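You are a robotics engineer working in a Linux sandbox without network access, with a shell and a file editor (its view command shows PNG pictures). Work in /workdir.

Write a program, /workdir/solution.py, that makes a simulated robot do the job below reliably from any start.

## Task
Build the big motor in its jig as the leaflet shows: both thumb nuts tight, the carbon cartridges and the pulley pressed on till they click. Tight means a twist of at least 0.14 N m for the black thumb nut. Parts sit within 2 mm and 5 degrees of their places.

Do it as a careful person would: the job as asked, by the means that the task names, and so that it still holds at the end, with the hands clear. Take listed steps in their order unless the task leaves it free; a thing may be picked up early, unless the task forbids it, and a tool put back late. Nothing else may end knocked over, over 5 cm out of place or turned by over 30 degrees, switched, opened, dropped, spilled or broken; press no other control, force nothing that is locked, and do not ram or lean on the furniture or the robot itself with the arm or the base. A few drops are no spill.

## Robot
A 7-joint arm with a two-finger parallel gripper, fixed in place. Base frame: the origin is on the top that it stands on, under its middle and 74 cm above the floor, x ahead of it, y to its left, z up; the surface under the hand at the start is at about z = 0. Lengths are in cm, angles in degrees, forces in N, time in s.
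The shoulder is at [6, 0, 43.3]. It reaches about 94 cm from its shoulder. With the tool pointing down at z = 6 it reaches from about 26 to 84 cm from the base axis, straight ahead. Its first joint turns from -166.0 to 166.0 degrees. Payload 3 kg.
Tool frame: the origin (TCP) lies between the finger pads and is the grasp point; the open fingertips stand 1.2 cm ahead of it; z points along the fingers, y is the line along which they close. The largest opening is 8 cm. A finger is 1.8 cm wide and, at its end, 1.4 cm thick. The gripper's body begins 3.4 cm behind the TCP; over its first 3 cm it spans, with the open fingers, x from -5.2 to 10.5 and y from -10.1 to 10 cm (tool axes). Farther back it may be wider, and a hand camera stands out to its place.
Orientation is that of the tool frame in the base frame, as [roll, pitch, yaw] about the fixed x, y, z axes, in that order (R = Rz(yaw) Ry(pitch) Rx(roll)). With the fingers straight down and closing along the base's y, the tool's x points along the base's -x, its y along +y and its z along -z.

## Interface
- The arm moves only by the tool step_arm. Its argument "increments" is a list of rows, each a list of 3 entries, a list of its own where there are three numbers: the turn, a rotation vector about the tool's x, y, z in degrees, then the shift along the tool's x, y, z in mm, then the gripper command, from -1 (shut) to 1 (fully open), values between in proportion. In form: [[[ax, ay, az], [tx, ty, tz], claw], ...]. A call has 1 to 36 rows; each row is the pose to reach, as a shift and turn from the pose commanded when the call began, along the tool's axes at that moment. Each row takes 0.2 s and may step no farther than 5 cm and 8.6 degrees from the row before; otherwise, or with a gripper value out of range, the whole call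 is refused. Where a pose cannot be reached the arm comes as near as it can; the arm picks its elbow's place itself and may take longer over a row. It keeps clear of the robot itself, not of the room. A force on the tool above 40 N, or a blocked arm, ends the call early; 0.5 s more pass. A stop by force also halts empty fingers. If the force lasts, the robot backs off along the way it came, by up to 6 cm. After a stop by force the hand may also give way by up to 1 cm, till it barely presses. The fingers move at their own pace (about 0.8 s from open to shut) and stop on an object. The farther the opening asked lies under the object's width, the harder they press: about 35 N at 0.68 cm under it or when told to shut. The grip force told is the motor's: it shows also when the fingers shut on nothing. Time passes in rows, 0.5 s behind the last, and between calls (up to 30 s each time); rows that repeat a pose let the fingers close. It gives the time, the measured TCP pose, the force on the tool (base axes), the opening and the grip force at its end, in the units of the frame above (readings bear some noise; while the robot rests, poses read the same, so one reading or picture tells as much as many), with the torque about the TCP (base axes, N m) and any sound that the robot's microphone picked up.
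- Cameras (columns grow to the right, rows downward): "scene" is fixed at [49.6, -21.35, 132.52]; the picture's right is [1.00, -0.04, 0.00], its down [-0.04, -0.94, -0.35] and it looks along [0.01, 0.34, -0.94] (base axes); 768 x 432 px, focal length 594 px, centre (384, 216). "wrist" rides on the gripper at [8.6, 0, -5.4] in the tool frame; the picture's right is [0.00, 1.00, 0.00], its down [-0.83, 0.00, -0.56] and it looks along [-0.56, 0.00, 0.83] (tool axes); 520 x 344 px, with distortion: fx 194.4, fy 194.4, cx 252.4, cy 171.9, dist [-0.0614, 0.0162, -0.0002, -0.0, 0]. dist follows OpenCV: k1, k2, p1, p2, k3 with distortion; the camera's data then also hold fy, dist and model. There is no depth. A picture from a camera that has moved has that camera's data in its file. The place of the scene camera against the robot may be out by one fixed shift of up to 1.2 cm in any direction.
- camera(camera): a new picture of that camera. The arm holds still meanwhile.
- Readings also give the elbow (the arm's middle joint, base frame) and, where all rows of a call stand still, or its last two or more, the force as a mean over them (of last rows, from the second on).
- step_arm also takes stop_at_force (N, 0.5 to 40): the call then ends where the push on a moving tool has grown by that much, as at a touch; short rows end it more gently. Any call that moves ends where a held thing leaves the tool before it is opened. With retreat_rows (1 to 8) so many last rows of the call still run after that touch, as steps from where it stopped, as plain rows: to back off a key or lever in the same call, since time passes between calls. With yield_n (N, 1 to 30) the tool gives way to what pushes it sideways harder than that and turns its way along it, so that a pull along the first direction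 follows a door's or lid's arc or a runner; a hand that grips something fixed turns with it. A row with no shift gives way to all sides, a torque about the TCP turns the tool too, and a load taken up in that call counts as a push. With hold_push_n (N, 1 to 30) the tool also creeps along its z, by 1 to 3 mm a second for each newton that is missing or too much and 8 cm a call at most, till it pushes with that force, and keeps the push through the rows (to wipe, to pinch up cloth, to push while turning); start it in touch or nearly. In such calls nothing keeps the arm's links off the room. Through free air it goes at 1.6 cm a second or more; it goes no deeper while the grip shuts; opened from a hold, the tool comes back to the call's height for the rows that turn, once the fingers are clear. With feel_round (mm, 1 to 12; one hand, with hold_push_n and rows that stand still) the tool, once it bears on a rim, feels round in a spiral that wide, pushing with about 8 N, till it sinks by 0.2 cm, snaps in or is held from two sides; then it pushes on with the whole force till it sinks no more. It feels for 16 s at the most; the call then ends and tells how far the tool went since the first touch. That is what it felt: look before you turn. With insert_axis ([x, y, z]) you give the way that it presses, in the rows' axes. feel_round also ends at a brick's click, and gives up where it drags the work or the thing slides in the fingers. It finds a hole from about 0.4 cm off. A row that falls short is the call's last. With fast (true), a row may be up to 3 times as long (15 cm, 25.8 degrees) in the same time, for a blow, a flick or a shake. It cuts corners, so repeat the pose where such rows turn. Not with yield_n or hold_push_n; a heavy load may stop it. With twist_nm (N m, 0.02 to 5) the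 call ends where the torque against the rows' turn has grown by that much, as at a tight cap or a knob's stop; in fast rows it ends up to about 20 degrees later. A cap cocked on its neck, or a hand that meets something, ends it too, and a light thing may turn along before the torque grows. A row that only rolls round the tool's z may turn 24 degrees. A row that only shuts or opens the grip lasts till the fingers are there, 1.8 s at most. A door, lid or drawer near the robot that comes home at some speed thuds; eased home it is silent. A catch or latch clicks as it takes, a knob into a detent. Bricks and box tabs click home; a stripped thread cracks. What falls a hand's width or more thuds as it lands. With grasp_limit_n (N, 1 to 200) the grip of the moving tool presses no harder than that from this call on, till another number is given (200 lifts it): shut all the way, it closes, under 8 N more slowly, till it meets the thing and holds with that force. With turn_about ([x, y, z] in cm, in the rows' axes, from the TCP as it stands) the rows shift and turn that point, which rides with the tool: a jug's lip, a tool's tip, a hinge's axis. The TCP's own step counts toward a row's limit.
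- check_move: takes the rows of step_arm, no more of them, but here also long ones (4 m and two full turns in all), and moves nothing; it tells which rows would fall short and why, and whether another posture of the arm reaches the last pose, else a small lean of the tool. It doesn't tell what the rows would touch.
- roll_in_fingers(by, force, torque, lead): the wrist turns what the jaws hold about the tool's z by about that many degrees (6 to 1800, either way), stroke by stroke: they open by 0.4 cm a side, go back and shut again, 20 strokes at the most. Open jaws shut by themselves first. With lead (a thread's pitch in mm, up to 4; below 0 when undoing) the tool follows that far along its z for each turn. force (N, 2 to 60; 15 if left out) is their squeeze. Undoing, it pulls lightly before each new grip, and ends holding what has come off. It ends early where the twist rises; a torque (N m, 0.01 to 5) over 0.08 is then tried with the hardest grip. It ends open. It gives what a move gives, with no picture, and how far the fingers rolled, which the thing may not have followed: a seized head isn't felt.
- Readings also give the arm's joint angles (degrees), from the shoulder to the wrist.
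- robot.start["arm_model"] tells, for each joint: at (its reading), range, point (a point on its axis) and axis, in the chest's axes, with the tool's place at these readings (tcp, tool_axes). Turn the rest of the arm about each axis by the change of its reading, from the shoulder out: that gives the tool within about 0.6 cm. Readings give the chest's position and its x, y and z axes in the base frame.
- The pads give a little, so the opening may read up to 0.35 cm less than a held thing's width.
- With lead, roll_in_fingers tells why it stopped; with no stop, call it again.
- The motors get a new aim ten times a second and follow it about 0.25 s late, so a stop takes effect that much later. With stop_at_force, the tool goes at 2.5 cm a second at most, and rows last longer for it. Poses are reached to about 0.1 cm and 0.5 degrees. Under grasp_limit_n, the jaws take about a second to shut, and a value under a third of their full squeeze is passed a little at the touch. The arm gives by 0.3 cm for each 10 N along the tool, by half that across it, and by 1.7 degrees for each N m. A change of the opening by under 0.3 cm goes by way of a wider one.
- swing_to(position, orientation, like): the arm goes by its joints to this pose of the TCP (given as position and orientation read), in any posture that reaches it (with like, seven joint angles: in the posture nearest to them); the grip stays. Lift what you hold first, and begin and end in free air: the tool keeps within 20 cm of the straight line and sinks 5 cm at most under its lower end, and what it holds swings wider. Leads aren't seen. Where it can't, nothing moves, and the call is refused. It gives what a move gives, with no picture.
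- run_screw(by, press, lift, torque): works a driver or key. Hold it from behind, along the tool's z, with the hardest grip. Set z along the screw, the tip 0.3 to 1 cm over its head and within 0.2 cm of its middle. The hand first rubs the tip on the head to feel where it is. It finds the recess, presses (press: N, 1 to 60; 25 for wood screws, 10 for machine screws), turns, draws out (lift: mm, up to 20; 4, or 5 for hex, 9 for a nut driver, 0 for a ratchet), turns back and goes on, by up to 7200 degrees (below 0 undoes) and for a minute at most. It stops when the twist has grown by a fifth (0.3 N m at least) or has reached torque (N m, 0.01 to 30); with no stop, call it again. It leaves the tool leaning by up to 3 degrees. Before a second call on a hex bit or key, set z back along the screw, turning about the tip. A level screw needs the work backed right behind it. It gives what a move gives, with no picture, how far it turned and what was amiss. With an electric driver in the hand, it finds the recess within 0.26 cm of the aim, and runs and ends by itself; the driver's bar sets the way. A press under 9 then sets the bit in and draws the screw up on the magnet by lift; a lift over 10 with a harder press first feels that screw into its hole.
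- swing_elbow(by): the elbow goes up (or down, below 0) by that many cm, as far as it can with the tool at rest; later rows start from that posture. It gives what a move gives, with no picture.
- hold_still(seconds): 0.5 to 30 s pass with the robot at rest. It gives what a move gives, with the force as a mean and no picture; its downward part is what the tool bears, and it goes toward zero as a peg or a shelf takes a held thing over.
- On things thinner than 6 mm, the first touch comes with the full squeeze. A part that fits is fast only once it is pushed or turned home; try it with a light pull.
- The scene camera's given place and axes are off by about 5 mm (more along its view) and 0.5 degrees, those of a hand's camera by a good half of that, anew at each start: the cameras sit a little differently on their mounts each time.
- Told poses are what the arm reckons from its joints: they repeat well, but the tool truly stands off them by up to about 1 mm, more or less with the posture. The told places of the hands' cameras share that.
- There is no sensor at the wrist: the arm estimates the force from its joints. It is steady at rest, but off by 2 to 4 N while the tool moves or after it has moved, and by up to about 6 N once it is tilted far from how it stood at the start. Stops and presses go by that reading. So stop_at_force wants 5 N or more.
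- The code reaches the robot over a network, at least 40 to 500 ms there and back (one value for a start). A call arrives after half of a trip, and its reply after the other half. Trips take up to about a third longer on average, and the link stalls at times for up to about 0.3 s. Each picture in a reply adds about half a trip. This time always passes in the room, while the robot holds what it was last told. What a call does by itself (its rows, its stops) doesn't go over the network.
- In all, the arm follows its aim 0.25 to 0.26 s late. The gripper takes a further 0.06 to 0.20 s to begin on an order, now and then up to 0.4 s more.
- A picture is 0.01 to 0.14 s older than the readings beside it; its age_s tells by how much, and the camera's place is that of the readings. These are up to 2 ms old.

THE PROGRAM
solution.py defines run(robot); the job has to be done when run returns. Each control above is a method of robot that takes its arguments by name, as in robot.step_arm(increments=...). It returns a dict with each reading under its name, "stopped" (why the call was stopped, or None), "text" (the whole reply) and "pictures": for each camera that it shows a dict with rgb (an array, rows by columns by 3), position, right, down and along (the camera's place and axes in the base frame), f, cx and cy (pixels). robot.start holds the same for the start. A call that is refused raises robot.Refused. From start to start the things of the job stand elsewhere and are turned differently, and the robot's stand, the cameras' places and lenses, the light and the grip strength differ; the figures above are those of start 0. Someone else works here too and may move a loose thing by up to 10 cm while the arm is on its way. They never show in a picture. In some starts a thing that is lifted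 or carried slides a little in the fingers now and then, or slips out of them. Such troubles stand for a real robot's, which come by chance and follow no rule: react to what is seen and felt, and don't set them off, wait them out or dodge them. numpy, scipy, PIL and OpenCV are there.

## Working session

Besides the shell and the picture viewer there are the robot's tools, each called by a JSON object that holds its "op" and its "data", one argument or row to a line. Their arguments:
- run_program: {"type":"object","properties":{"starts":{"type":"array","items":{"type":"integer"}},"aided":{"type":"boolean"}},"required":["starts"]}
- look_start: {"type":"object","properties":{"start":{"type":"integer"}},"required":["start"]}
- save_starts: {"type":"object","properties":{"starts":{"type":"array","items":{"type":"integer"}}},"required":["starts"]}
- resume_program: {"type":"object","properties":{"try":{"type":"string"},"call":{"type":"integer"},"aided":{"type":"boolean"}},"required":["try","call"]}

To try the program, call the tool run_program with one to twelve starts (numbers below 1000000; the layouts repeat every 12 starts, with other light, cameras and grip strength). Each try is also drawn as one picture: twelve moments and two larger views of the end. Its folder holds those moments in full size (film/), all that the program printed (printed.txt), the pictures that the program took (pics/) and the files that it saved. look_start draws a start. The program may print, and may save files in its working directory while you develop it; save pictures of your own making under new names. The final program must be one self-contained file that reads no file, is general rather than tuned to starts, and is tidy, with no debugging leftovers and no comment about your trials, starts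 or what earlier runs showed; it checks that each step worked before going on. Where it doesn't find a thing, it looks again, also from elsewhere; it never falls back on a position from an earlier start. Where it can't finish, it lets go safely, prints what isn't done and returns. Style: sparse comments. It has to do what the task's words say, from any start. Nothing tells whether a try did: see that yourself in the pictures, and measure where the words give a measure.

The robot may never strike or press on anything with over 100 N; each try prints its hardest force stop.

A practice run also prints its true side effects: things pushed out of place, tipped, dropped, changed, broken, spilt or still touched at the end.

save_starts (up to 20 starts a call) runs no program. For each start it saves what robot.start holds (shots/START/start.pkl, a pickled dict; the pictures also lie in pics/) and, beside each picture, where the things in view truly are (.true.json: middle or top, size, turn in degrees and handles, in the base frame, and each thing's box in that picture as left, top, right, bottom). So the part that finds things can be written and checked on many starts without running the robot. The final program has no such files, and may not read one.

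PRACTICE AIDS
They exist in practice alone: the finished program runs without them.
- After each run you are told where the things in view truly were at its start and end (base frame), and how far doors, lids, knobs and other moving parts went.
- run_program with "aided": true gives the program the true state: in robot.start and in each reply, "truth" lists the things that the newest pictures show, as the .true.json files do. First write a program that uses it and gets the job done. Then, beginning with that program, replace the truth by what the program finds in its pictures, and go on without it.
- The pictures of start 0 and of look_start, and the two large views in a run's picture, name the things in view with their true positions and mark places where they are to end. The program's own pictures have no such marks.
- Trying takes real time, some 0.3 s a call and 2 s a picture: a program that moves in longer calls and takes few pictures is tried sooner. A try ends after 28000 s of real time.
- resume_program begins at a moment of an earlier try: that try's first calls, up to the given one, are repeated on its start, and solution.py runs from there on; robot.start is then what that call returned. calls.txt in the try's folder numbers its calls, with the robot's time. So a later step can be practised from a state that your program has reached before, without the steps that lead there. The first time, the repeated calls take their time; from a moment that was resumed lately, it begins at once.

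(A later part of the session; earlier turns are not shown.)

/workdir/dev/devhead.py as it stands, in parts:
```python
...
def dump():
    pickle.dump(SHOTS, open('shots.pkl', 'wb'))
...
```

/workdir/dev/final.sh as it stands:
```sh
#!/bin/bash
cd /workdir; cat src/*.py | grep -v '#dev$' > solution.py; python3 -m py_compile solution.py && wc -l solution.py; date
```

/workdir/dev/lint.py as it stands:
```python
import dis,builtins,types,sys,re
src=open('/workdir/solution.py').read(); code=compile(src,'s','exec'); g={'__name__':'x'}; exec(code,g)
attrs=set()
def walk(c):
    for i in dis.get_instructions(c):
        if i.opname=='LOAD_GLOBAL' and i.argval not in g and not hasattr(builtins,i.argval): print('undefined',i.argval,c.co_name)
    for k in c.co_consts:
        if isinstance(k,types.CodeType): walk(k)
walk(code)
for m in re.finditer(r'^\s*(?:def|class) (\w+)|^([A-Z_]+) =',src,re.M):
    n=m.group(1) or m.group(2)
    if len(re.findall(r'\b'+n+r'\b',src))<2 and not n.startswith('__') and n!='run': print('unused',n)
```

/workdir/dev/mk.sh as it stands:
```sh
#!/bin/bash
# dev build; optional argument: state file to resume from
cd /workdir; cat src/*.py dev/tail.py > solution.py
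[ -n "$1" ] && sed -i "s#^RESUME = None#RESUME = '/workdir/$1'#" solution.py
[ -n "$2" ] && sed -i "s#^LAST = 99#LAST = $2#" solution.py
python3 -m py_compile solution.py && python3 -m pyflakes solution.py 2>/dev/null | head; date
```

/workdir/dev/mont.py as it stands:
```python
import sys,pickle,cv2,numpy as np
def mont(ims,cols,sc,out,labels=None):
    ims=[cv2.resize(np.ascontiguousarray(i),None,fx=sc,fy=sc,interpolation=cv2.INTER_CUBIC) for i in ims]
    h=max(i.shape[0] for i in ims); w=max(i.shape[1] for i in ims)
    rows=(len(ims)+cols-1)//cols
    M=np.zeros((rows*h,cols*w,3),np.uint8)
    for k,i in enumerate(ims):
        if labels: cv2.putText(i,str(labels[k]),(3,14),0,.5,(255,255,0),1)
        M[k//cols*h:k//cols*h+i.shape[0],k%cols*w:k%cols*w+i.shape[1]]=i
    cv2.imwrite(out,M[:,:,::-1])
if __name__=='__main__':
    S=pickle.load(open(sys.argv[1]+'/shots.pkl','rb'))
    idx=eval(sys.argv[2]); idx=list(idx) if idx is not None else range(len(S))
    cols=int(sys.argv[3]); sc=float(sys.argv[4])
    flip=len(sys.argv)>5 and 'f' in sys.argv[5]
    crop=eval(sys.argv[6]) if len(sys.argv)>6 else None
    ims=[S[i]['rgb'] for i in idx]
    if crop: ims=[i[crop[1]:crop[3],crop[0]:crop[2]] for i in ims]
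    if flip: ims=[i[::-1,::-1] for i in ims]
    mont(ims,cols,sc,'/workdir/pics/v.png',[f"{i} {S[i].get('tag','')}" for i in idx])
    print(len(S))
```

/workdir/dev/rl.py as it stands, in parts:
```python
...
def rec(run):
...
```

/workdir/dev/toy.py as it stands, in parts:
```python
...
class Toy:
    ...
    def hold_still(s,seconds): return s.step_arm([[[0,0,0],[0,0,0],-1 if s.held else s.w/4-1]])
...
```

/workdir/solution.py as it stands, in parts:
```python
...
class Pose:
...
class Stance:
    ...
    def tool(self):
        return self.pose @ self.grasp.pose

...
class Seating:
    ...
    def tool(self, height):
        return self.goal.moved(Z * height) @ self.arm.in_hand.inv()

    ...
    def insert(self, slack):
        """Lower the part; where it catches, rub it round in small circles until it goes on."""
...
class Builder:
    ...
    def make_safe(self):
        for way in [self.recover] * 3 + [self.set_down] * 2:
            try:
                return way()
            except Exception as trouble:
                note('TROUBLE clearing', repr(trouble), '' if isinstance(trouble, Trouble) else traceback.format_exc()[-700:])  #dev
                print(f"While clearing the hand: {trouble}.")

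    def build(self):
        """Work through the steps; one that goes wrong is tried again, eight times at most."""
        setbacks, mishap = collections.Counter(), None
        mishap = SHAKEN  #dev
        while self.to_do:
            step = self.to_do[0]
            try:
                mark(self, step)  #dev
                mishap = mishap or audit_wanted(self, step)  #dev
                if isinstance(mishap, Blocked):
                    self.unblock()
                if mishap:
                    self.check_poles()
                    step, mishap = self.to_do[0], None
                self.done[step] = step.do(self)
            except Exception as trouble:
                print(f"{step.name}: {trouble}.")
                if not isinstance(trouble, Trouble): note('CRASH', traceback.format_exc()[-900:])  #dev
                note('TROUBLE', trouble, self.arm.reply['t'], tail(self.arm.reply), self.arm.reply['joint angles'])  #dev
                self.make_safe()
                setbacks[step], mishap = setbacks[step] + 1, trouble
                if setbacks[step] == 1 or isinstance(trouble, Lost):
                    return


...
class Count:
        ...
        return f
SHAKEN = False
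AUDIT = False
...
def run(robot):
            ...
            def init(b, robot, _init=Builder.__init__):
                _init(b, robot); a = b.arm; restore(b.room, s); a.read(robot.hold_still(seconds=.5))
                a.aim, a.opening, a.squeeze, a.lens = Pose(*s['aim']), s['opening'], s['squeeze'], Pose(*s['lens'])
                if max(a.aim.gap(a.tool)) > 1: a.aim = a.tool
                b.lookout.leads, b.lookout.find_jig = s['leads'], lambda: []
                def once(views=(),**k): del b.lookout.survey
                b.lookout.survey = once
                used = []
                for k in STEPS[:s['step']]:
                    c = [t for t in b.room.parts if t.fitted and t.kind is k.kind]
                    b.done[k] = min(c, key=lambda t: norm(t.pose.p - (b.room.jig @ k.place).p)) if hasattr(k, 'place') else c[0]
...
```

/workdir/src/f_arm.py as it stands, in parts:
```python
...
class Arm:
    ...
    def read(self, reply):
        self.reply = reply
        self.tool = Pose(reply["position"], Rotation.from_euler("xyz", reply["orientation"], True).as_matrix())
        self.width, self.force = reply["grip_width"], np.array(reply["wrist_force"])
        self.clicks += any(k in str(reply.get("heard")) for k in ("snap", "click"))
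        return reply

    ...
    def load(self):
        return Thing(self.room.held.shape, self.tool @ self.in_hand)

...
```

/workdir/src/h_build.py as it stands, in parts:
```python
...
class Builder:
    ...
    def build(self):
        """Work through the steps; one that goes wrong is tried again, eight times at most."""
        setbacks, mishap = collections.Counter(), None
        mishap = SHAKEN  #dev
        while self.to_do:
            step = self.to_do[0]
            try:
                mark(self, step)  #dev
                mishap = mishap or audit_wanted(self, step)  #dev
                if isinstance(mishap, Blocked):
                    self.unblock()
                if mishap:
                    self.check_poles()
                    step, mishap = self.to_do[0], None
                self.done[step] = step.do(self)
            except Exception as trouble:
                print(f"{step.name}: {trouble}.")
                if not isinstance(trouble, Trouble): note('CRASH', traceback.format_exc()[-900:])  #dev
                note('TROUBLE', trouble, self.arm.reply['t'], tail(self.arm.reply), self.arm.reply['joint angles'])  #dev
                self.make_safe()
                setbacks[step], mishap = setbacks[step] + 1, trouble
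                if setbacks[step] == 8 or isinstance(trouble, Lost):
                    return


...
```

```bash
cd /workdir && sed -n 56,76p runs/037_start137/calls.txt | cut -c1-160; cat runs/037_start137/printed.txt | head; python3 - <<'E'
import pickle
s=pickle.load(open('runs/038_start137/state70.pkl','rb'))
print(s['step'],s['calls'],s['held'],s['leads'])
for p in s['parts']:
    if 'bearing' in p[0]: print(p[0],p[1],p[3:])
E
cat runs/038_start137/log.txt | sed -n '/STEP 0/,$p' | cut -c1-150 | head -30; ls runs | tail -8
```

```text
56 102.3 s step_arm
57 102.4 s camera
58 105.2 s step_arm
59 107.1 s step_arm
60 109.1 s step_arm
61 110.1 s step_arm
62 113.2 s step_arm
63 113.3 s camera
64 115.6 s step_arm
65 116.6 s step_arm
66 121.4 s step_arm
67 123.0 s step_arm
68 124.3 s step_arm
69 125.3 s step_arm
70 127.2 s step_arm
71 127.3 s check_move
72 132.6 s step_arm
73 132.7 s camera
74 132.9 s check_move
75 136.0 s step_arm
76 136.1 s camera
lower bearing: the ball bearing slipped out of the fingers.
armature: the armature doesn't go in.
armature: the armature doesn't go in.
armature: the armature doesn't go in.
armature: the armature doesn't go in.
armature: the armature doesn't go in.
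armature: the armature doesn't go in.
armature: the armature doesn't go in.
armature: the armature doesn't go in.
Not done: armature, spacer, housing, end plate, upper bearing, first thumb nut, second thumb nut, first thumb nut tight, second thumb nut tight, first carbon cartridge, second carbon cartridge, impeller, pulley
0 46 None [array([51. , 25.5,  5. ])]
ball bearing [38.40802394 21.00845909  2.58990519] (False, 0, 0)
STEP 0 lower bearing call 46 t 60.50 cpu 28.97 MB 262 [57, 18, 9, 139, -16, 43, -10] #15
  study 0.66 0.64 0.68 0.69 False 2 #16
 exam [-0.00 0.04 -0.02] tilt 0.01 q 0.90 h 0.66 0.66 131 last [0.00 -0.00 0.00] #16
  study 0.68 0.66 0.68 0.66 False 2 #17
 exam [-0.01 -0.00 -0.02] tilt 0.01 q 0.81 h 0.68 0.71 131 last [-0.00 -0.00 0.00] #17
  study 0.65 0.63 0.65 0.63 False 2 #18
 exam [0.01 0.02 0.02] tilt 0.00 q 0.78 h 0.65 0.61 132 last [0.01 0.02 0.00] #18
 plan True w 2.20 ov 0.39 lean -0.00 0.02 lean 0.00 3.45 [50.99 25.49 3.07] #18
  study 0.65 0.64 0.65 0.63 False 2 #19
 exam [-0.01 -0.00 0.02] tilt 0.01 q 0.75 h 0.65 0.69 160 last [0.00 0.01 0.00] #19
 grip [-0.01 0.00 -0.01] 2.16 2.20 [-0.40 0.10 0.50] #19
 inhand 1.06 0.57 [-0.00 0.01 -0.02] [0.27 -0.37 0.01] w 2.16 #20
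 anchor [0.01 0.03 0.02] -0.10 #20
 inhand 0.99 0.48 [-0.01 -0.00 0.01] [0.11 -0.35 0.04] w 2.16 #21
 anchor [-0.01 -0.01 -0.03] 0.04 #21
  stop 0.07 [-1.50 0.80 3.20] #21
 inhand 0.94 0.48 [-0.00 0.01 -0.01] [-0.04 -0.20 -0.00] w 2.16 #22
 anchor [0.02 0.02 -0.05] 0.03 #22
  down? 0.07 0.25 #22
  press [0.00 -0.06 -0.03] [-1.10 0.00 1.60] #22
 verify 101 [0.00 0.01 0.01] 0.62 [-0.02 -0.03 0.34] 0.50 [0.01 -0.03 0.77] 0.40 q [0.00 0.00] #23
STEP 1 blue pole piece call 85 t 144.70 cpu 39.06 MB 262 [24, 24, 5, 133, -6, 23, -6] #23
 exam [0.01 -0.04 -0.01] tilt 0.03 q 0.85 h 0.75 0.74 118 last [-0.00 0.01 0.00] #24
 plan True w 0.77 ov 1.20 lean -0.03 0.02 lean 0.00 0.56 [50.99 25.49 2.77] #24
  study 0.76 0.70 0.76 0.71 False 2 #25
 exam [-0.00 -0.00 0.05] tilt 0.26 q 0.82 h 0.76 0.74 154 last [0.00 -0.01 0.00] #25
 grip [-0.05 -0.01 0.03] 0.76 0.77 [-0.10 0.40 2.00] #25
 inhand 1.43 0.88 [-0.01 0.06 -0.01] [0.68 -0.23 -0.91] w 0.76 #26
 anchor [-0.00 0.02 0.01] 0.07 #26
 inhand 1.44 0.84 [0.02 0.01 -0.02] [0.21 0.11 -0.25] w 0.76 #27
041_start135
042_start137
043_start137
toy0_3
toy2_0
toy6_1
toy6_4
toy9_2
```

```bash
cd /workdir && python3 - <<'E'
import pickle, numpy as np
s=pickle.load(open('runs/038_start137/state70.pkl','rb'))
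s['parts'].append(('ball bearing',np.array([51.,25.5,5.]),np.eye(3),False,0,0)); s['held']=len(s['parts'])-1; s['leads']=[]
pickle.dump(s,open('runs/038_start137/state70h.pkl','wb'))
E
dev/mk.sh runs/038_start137/state70h.pkl 0
python3 - <<'E'
s=open('/workdir/solution.py').read()
s=s.replace("def once(views=(),**k): del b.lookout.survey","def once(views=(),**k): del b.lookout.survey; a.held_width = 2.16; b.make_safe()")
s=s.replace('setbacks[step] == 8','setbacks[step] == 1')
open('/workdir/solution.py','w').write(s)
E
grep -n "held_width" solution.py | head; sed -n '/def withdraw/,/^$/p' src/f_arm.py
```

```text
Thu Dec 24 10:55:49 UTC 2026
1359:        self.clicks, self.in_hand, self.held_width = 0, None, 0.
1400:            if self.room.held and not self.opening and (self.width < self.held_width / 2
1444:        self.room.held, self.in_hand, self.held_width = thing, self.tool.inv() @ thing.pose, self.width
2610:        dropped, place = thing and arm.width < arm.held_width / 2, arm.tool.p
2782:                def once(views=(),**k): del b.lookout.survey; a.held_width = 2.16; b.make_safe()
    def withdraw(self, ceiling=CEILING):
        """Rise clear of everything, and open the fingers if they are empty."""
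        high = self.overhead(self.aim, ceiling)
        self.shift(Z * min(2.5, high.p[2] - self.aim.p[2]), step=1.)
        self.follow(self.shaft(self.aim, high) + [high])
        if not self.room.held:
            self.opening = 8.
        self.go(self.aim, hold=1)
```

{"op": "resume_program", "data": {
  "try": "runs/037_start137",
  "call": 70
}}

```text
start 137: the program ran to its end; ended at 345 s after 164 calls; force stops 0; side effects: none; picture: runs/044_start137/film.png
truly, at the start (base frame, cm): red pole piece middle [23.4, 25.8, 3.9], turned 45.0 degrees; blue pole piece middle [43.4, 39.1, 3.9], turned 117.0 degrees; ball bearing middle [38.5, 21.0, 3.0], turned 0.0 degrees; ball bearing middle [63.5, 21.0, 3.0], turned 0.0 degrees; armature middle [27.0, 16.9, 7.3], turned 72.0 degrees; steel motor housing middle [21.9, 37.0, 4.8], turned 98.0 degrees; brass spacer middle [51.9, 19.3, 2.6], turned 164.0 degrees; motor end plate middle [73.0, 30.4, 2.5], turned -93.0 degrees; white impeller middle [86.9, 20.5, 2.7], turned -168.0 degrees; black thumb nut middle [56.5, 39.9, 2.5], turned 61.0 degrees; black thumb nut middle [56.2, 34.5, 2.5], turned -4.0 degrees; carbon cartridge middle [49.2, 44.8, 3.3], turned 46.0 degrees; carbon cartridge middle [47.4, 37.2, 3.3], turned 138.0 degrees; brass pulley middle [56.2, 16.8, 2.5], turned 71.0 degrees; leaflet middle [41.4, 60.3, 13.3], turned 1.0 degrees; motor end bell middle [51.0, 25.5, 6.2], turned 0.0 degrees
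truly, at the end (base frame, cm): red pole piece middle [23.4, 25.8, 3.9], turned 45.0 degrees; blue pole piece middle [43.4, 39.1, 3.9], turned 117.0 degrees; ball bearing middle [46.3, 10.5, 0.4], turned -13.0 degrees; ball bearing middle [51.0, 25.5, 3.3], turned -53.0 degrees; armature middle [27.0, 16.9, 7.3], turned 72.0 degrees; steel motor housing middle [21.9, 37.0, 4.8], turned 98.0 degrees; brass spacer middle [51.9, 19.3, 2.6], turned 164.0 degrees; motor end plate middle [73.0, 30.4, 2.5], turned -93.0 degrees; white impeller middle [86.9, 20.5, 2.7], turned -168.0 degrees; black thumb nut middle [56.5, 39.9, 2.5], turned 61.0 degrees; black thumb nut middle [56.2, 34.5, 2.5], turned -4.0 degrees; carbon cartridge middle [49.2, 44.8, 3.3], turned 46.0 degrees; carbon cartridge middle [47.4, 37.2, 3.3], turned 138.0 degrees; brass pulley middle [56.2, 16.8, 2.5], turned 71.0 degrees; motor end bell middle [51.0, 25.5, 6.2], turned 0.0 degrees; big motor board middle [51.0, 32.5, 2.6], turned 0.0 degrees
While clearing the hand: 'NoneType' object is not callable.
While clearing the hand: 'NoneType' object is not callable.
While clearing the hand: 'NoneType' object is not callable.
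lower bearing: the ball bearing doesn't go in.
Not done: lower bearing
```

```bash
cd /workdir; cut -c1-220 runs/044_start137/log.txt | head -40
```

```text
TROUBLE clearing TypeError("'NoneType' object is not callable") Traceback (most recent call last):
  File "solution.py", line 2645, in make_safe
    return way()
  File "solution.py", line 2615, in recover
    arm.withdraw()
    ~~~~~~~~~~~~^^
  File "solution.py", line 1457, in withdraw
    high = self.overhead(self.aim, ceiling)
  File "solution.py", line 1470, in overhead
    corners = [finger_corners(8), BODY_CORNERS] + ([self.in_hand(self.room.held.shape.hull)]
                                                    ~~~~~~~~~~~~^^^^^^^^^^^^^^^^^^^^^^^^^^^
TypeError: 'NoneType' object is not callable
 #-1
TROUBLE clearing TypeError("'NoneType' object is not callable") Traceback (most recent call last):
  File "solution.py", line 2645, in make_safe
    return way()
  File "solution.py", line 2615, in recover
    arm.withdraw()
    ~~~~~~~~~~~~^^
  File "solution.py", line 1457, in withdraw
    high = self.overhead(self.aim, ceiling)
  File "solution.py", line 1470, in overhead
    corners = [finger_corners(8), BODY_CORNERS] + ([self.in_hand(self.room.held.shape.hull)]
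                                                    ~~~~~~~~~~~~^^^^^^^^^^^^^^^^^^^^^^^^^^^
TypeError: 'NoneType' object is not callable
 #-1
TROUBLE clearing TypeError("'NoneType' object is not callable") Traceback (most recent call last):
  File "solution.py", line 2645, in make_safe
    return way()
  File "solution.py", line 2615, in recover
    arm.withdraw()
    ~~~~~~~~~~~~^^
  File "solution.py", line 1457, in withdraw
    high = self.overhead(self.aim, ceiling)
  File "solution.py", line 1470, in overhead
    corners = [finger_corners(8), BODY_CORNERS] + ([self.in_hand(self.room.held.shape.hull)]
                                                    ~~~~~~~~~~~~^^^^^^^^^^^^^^^^^^^^^^^^^^^
TypeError: 'NoneType' object is not callable
 #-1
STEP 0 lower bearing call 56 t 145.80 cpu 0.51 MB 106 [23, 24, 6, 133, -6, 24, -6] #-1
```

```bash
cd /workdir && cut -c1-200 runs/044_start137/log.txt | sed -n '40,200p' | grep -v "study\|inhand\|anchor" | head -60; tail -3 runs/044_start137/calls.txt; sed -n 64,72p runs/038_start137/moves.txt | cut -c1-200 | head -3
```

```text
STEP 0 lower bearing call 56 t 145.80 cpu 0.51 MB 106 [23, 24, 6, 133, -6, 24, -6] #-1
 found ball bearing [14.05 20.27 1.07] 89.99 0.47 #9
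 exam [0.06 -0.00 -0.01] tilt 0.01 q 0.79 h 0.62 0.61 131 last [-0.00 -0.00 0.00] #10
 exam [0.01 -0.01 0.02] tilt 0.02 q 0.74 h 0.63 0.62 131 last [0.00 0.00 -0.00] #11
 exam [-0.02 0.04 0.02] tilt 0.02 q 0.73 h 0.62 0.66 132 last [-0.00 0.04 0.00] #12
 plan True w 2.20 ov 0.39 lean 0.02 0.00 lean 0.00 3.45 [50.99 25.49 3.07] #12
 exam [-0.01 -0.02 0.03] tilt 0.03 q 0.70 h 0.63 0.70 160 last [-0.00 0.01 0.00] #13
 grip [-0.00 -0.02 -0.09] 2.12 2.20 [-0.40 0.30 1.10] #13
  stop 0.36 [0.60 0.00 0.70] #15
  down? 0.40 0.25 #16
  stop 0.43 [0.10 -0.80 1.10] #17
  down? 0.43 0.25 #18
  stop 0.47 [0.40 -0.60 1.90] #19
  down? 0.46 0.25 #20
  stop 0.49 [0.20 -0.60 1.60] #21
  down? 0.47 0.25 #22
  stop 0.47 [0.90 -0.40 1.90] #23
  down? 0.47 0.25 #24
TROUBLE the ball bearing doesn't go in 323.20  [13.2, 43.0, 11.6, 124.6, -32.1, 15.8, 13.4] #24
 put [-0.04 0.02 0.03] [-0.50 -0.60 0.70] #25
END call 210 cpu 20.76 MB 228 #25
232 340.9 s step_arm
233 342.9 s step_arm
234 344.7 s step_arm
64 step_arm 2 {'stop_at_force': 12} 114.6 [51.04, 25.5, 12.94] [179.8, -0.6, -140.8] [0.2, -0.3, 0.7] 2.16 [24.2, 28.8, 4.5, 131.5, -5.9, 20.5, -5.5] None
65 step_arm 2 {'stop_at_force': 12} 115.6 [50.98, 25.51, 12.91] [179.8, -0.6, -140.8] [0.9, -0.5, 0.4] 2.16 [24.3, 28.7, 4.5, 131.6, -5.9, 20.5, -5.4] None
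66 step_arm 16 {'stop_at_force': 8} 119.5 [51.0, 25.48, 5.54] [179.8, -0.6, -140.8] [-0.5, -0.7, 2.3] 2.16 [25.7, 40.5, 2.7, 127.0, -7.3, 13.2, -4.4] None
```

```bash
cd /workdir && python3 - <<'E'
import sys; sys.path.insert(0,'dev')
from rl import *
V=rec('044_start137'); v=V[max(V)]; s=dict(v.raw['state'])
i=s['held']; T=v.tool@Pose(*s['in_hand'])
s['parts'][i]=('ball bearing',np.array([46.3,10.5,.1]),np.eye(3),False,1,0); s['held']=None
s.update(step=0,leads=[],calls=210)
print([p[:2] for p in s['parts'] if 'bearing' in p[0]], s['opening'])
pickle.dump(s,open('runs/044_start137/state210.pkl','wb'))
E
dev/mk.sh runs/044_start137/state210.pkl 0
sed -i 's/setbacks\[step\] == 8/setbacks[step] == 1/; s/^SHAKEN = False/SHAKEN = Blocked("x")/' solution.py; grep -n "^SHAKEN" solution.py
```

```text
[('ball bearing', array([13.69659856, 20.28194928,  1.07133672])), ('ball bearing', array([46.3, 10.5,  0.1]))] 0
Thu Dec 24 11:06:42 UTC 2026
2752:SHAKEN = Blocked("x")
```

{"op": "resume_program", "data": {
  "try": "runs/044_start137",
  "call": 234
}}

```text
start 137: the program ran to its end; ended at 390 s after 34 calls; force stops 0; side effects: none; picture: runs/045_start137/film.png
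truly, at the start (base frame, cm): red pole piece middle [23.4, 25.8, 3.9], turned 45.0 degrees; blue pole piece middle [43.4, 39.1, 3.9], turned 117.0 degrees; ball bearing middle [38.5, 21.0, 3.0], turned 0.0 degrees; ball bearing middle [63.5, 21.0, 3.0], turned 0.0 degrees; armature middle [27.0, 16.9, 7.3], turned 72.0 degrees; steel motor housing middle [21.9, 37.0, 4.8], turned 98.0 degrees; brass spacer middle [51.9, 19.3, 2.6], turned 164.0 degrees; motor end plate middle [73.0, 30.4, 2.5], turned -93.0 degrees; white impeller middle [86.9, 20.5, 2.7], turned -168.0 degrees; black thumb nut middle [56.5, 39.9, 2.5], turned 61.0 degrees; black thumb nut middle [56.2, 34.5, 2.5], turned -4.0 degrees; carbon cartridge middle [49.2, 44.8, 3.3], turned 46.0 degrees; carbon cartridge middle [47.4, 37.2, 3.3], turned 138.0 degrees; brass pulley middle [56.2, 16.8, 2.5], turned 71.0 degrees; leaflet middle [41.4, 60.3, 13.3], turned 1.0 degrees; motor end bell middle [51.0, 25.5, 6.2], turned 0.0 degrees
truly, at the end (base frame, cm): blue pole piece middle [43.4, 39.1, 3.9], turned 117.0 degrees; ball bearing middle [46.4, 10.4, 0.4], turned -12.0 degrees; ball bearing middle [51.0, 25.5, 3.3], turned -53.0 degrees; armature middle [27.0, 16.9, 7.3], turned 72.0 degrees; brass spacer middle [51.9, 19.3, 2.6], turned 164.0 degrees; motor end plate middle [73.0, 30.4, 2.5], turned -93.0 degrees; white impeller middle [86.9, 20.5, 2.7], turned -168.0 degrees; black thumb nut middle [56.5, 39.9, 2.5], turned 61.0 degrees; black thumb nut middle [56.2, 34.5, 2.5], turned -4.0 degrees; carbon cartridge middle [49.2, 44.8, 3.3], turned 46.0 degrees; carbon cartridge middle [47.4, 37.2, 3.3], turned 138.0 degrees; brass pulley middle [56.2, 16.8, 2.5], turned 71.0 degrees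; motor end bell middle [51.0, 25.5, 6.2], turned 0.0 degrees; big motor board middle [51.0, 32.5, 2.6], turned 0.0 degrees; leaflet middle [41.4, 60.3, 13.3], turned 1.0 degrees
The motor is built.
```

```bash
cd /workdir; cut -c1-200 runs/045_start137/log.txt | head -30
```

```text
STEP 0 lower bearing call 211 t 344.90 cpu 0.77 MB 105 [-21, -9, 37, 152, 8, 36, -51] #-1
 look into 0.68 441 #3
 fallen in [50.99 25.49 3.22] 0.00 #3
  press [0.06 -0.01 0.03] [-0.80 0.00 2.00] #3
 verify 103 [0.01 0.00 0.03] 0.66 [0.03 -0.03 0.49] 0.53 [-0.02 0.02 0.73] 0.51 q [0.00 0.00] #4
END call 244 cpu 1.76 MB 176 #4
```

```bash
cd /workdir && python3 - <<'E'
import pickle, numpy as np
s=pickle.load(open('runs/038_start137/state70h.pkl','rb'))
s['in_hand']=(np.array([0,0,1.]),np.eye(3)); s['opening']=0.
pickle.dump(s,open('runs/038_start137/state70h.pkl','wb'))
E
dev/mk.sh runs/038_start137/state70h.pkl 0
python3 - <<'E'
s=open('/workdir/solution.py').read()
s=s.replace("def once(views=(),**k): del b.lookout.survey","def once(views=(),**k): del b.lookout.survey; a.held_width = 2.16; b.make_safe()")
s=s.replace("a.read(robot.hold_still(seconds=.5))","held, b.room.held = b.room.held, None; a.read(robot.hold_still(seconds=.5)); b.room.held = held; a.in_hand = Pose(*s['in_hand'])")
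s=s.replace('setbacks[step] == 8','setbacks[step] == 1')
open('/workdir/solution.py','w').write(s)
E
python3 -m py_compile solution.py
```

```text
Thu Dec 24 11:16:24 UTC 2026
```

{"op": "resume_program", "data": {
  "try": "runs/037_start137",
  "call": 66
}}

```text
start 137: the program ran to its end; ended at 174 s after 36 calls; force stops 0; side effects: none; picture: runs/046_start137/film.png
truly, at the start (base frame, cm): red pole piece middle [23.4, 25.8, 3.9], turned 45.0 degrees; blue pole piece middle [43.4, 39.1, 3.9], turned 117.0 degrees; ball bearing middle [38.5, 21.0, 3.0], turned 0.0 degrees; ball bearing middle [63.5, 21.0, 3.0], turned 0.0 degrees; armature middle [27.0, 16.9, 7.3], turned 72.0 degrees; steel motor housing middle [21.9, 37.0, 4.8], turned 98.0 degrees; brass spacer middle [51.9, 19.3, 2.6], turned 164.0 degrees; motor end plate middle [73.0, 30.4, 2.5], turned -93.0 degrees; white impeller middle [86.9, 20.5, 2.7], turned -168.0 degrees; black thumb nut middle [56.5, 39.9, 2.5], turned 61.0 degrees; black thumb nut middle [56.2, 34.5, 2.5], turned -4.0 degrees; carbon cartridge middle [49.2, 44.8, 3.3], turned 46.0 degrees; carbon cartridge middle [47.4, 37.2, 3.3], turned 138.0 degrees; brass pulley middle [56.2, 16.8, 2.5], turned 71.0 degrees; leaflet middle [41.4, 60.3, 13.3], turned 1.0 degrees; motor end bell middle [51.0, 25.5, 6.2], turned 0.0 degrees
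truly, at the end (base frame, cm): blue pole piece middle [43.4, 39.1, 3.9], turned 117.0 degrees; ball bearing middle [38.5, 21.0, 3.0], turned 0.0 degrees; ball bearing middle [51.0, 25.5, 3.3], turned -54.0 degrees; armature middle [27.0, 16.9, 7.3], turned 72.0 degrees; brass spacer middle [51.9, 19.3, 2.6], turned 164.0 degrees; motor end plate middle [73.0, 30.4, 2.5], turned -93.0 degrees; white impeller middle [86.9, 20.5, 2.7], turned -168.0 degrees; black thumb nut middle [56.5, 39.9, 2.5], turned 61.0 degrees; black thumb nut middle [56.2, 34.5, 2.5], turned -4.0 degrees; carbon cartridge middle [49.2, 44.8, 3.3], turned 46.0 degrees; carbon cartridge middle [47.4, 37.2, 3.3], turned 138.0 degrees; brass pulley middle [56.2, 16.8, 2.5], turned 71.0 degrees; motor end bell middle [51.0, 25.5, 6.2], turned 0.0 degrees; big motor board middle [51.0, 32.5, 2.6], turned 0.0 degrees; leaflet middle [41.4, 60.3, 13.3], turned 1.0 degrees
The motor is built.
```

```bash
cd /workdir && cut -c1-160 runs/046_start137/log.txt | head; cp -r src /tmp/src_046; dev/final.sh; python3 dev/lint.py; awk 'length>120' solution.py; grep -n "SHAKEN\|audit\|note(\|mark(\|#dev\|open(\|pickle\|truth" solution.py; head -30 solution.py
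```

```text
 look into 0.59 421 #3
STEP 0 lower bearing call 63 t 144.40 cpu 1.86 MB 199 [27, 29, 1, 127, 16, 31, 44] #3
 fallen in [50.99 25.49 3.22] 0.00 #3
  press [0.04 0.07 0.03] [0.10 0.20 1.80] #3
 verify 106 [0.01 -0.00 0.04] 0.66 [-0.05 0.04 0.25] 0.68 [-0.02 0.02 0.73] 0.52 q [0.00 0.00] #4
END call 82 cpu 2.50 MB 199 #4
2645 solution.py
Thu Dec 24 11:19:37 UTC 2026
"""Builds the big motor in its jig.

The wrist camera finds the jig and the parts by fitting models of them to its pictures. Each part is gripped so that
it can go into its place, turned over on the table first where that is needed, aligned by sight, lowered by feel and
checked. Lengths are in cm, angles in degrees, forces in N.
"""
import collections
import contextlib
import functools
import itertools
import math

import cv2
import numpy as np
from scipy.spatial import ConvexHull
from scipy.spatial.distance import cdist
from scipy.spatial.transform import Rotation

X, Y, Z = np.eye(3)


# ---------------------------------------------------------------- geometry

def unit(v):
    v = np.asarray(v, float)
    return v / np.maximum(np.linalg.norm(v, axis=-1, keepdims=True), 1e-12)


def norm(v):
    return float(np.linalg.norm(v))
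```

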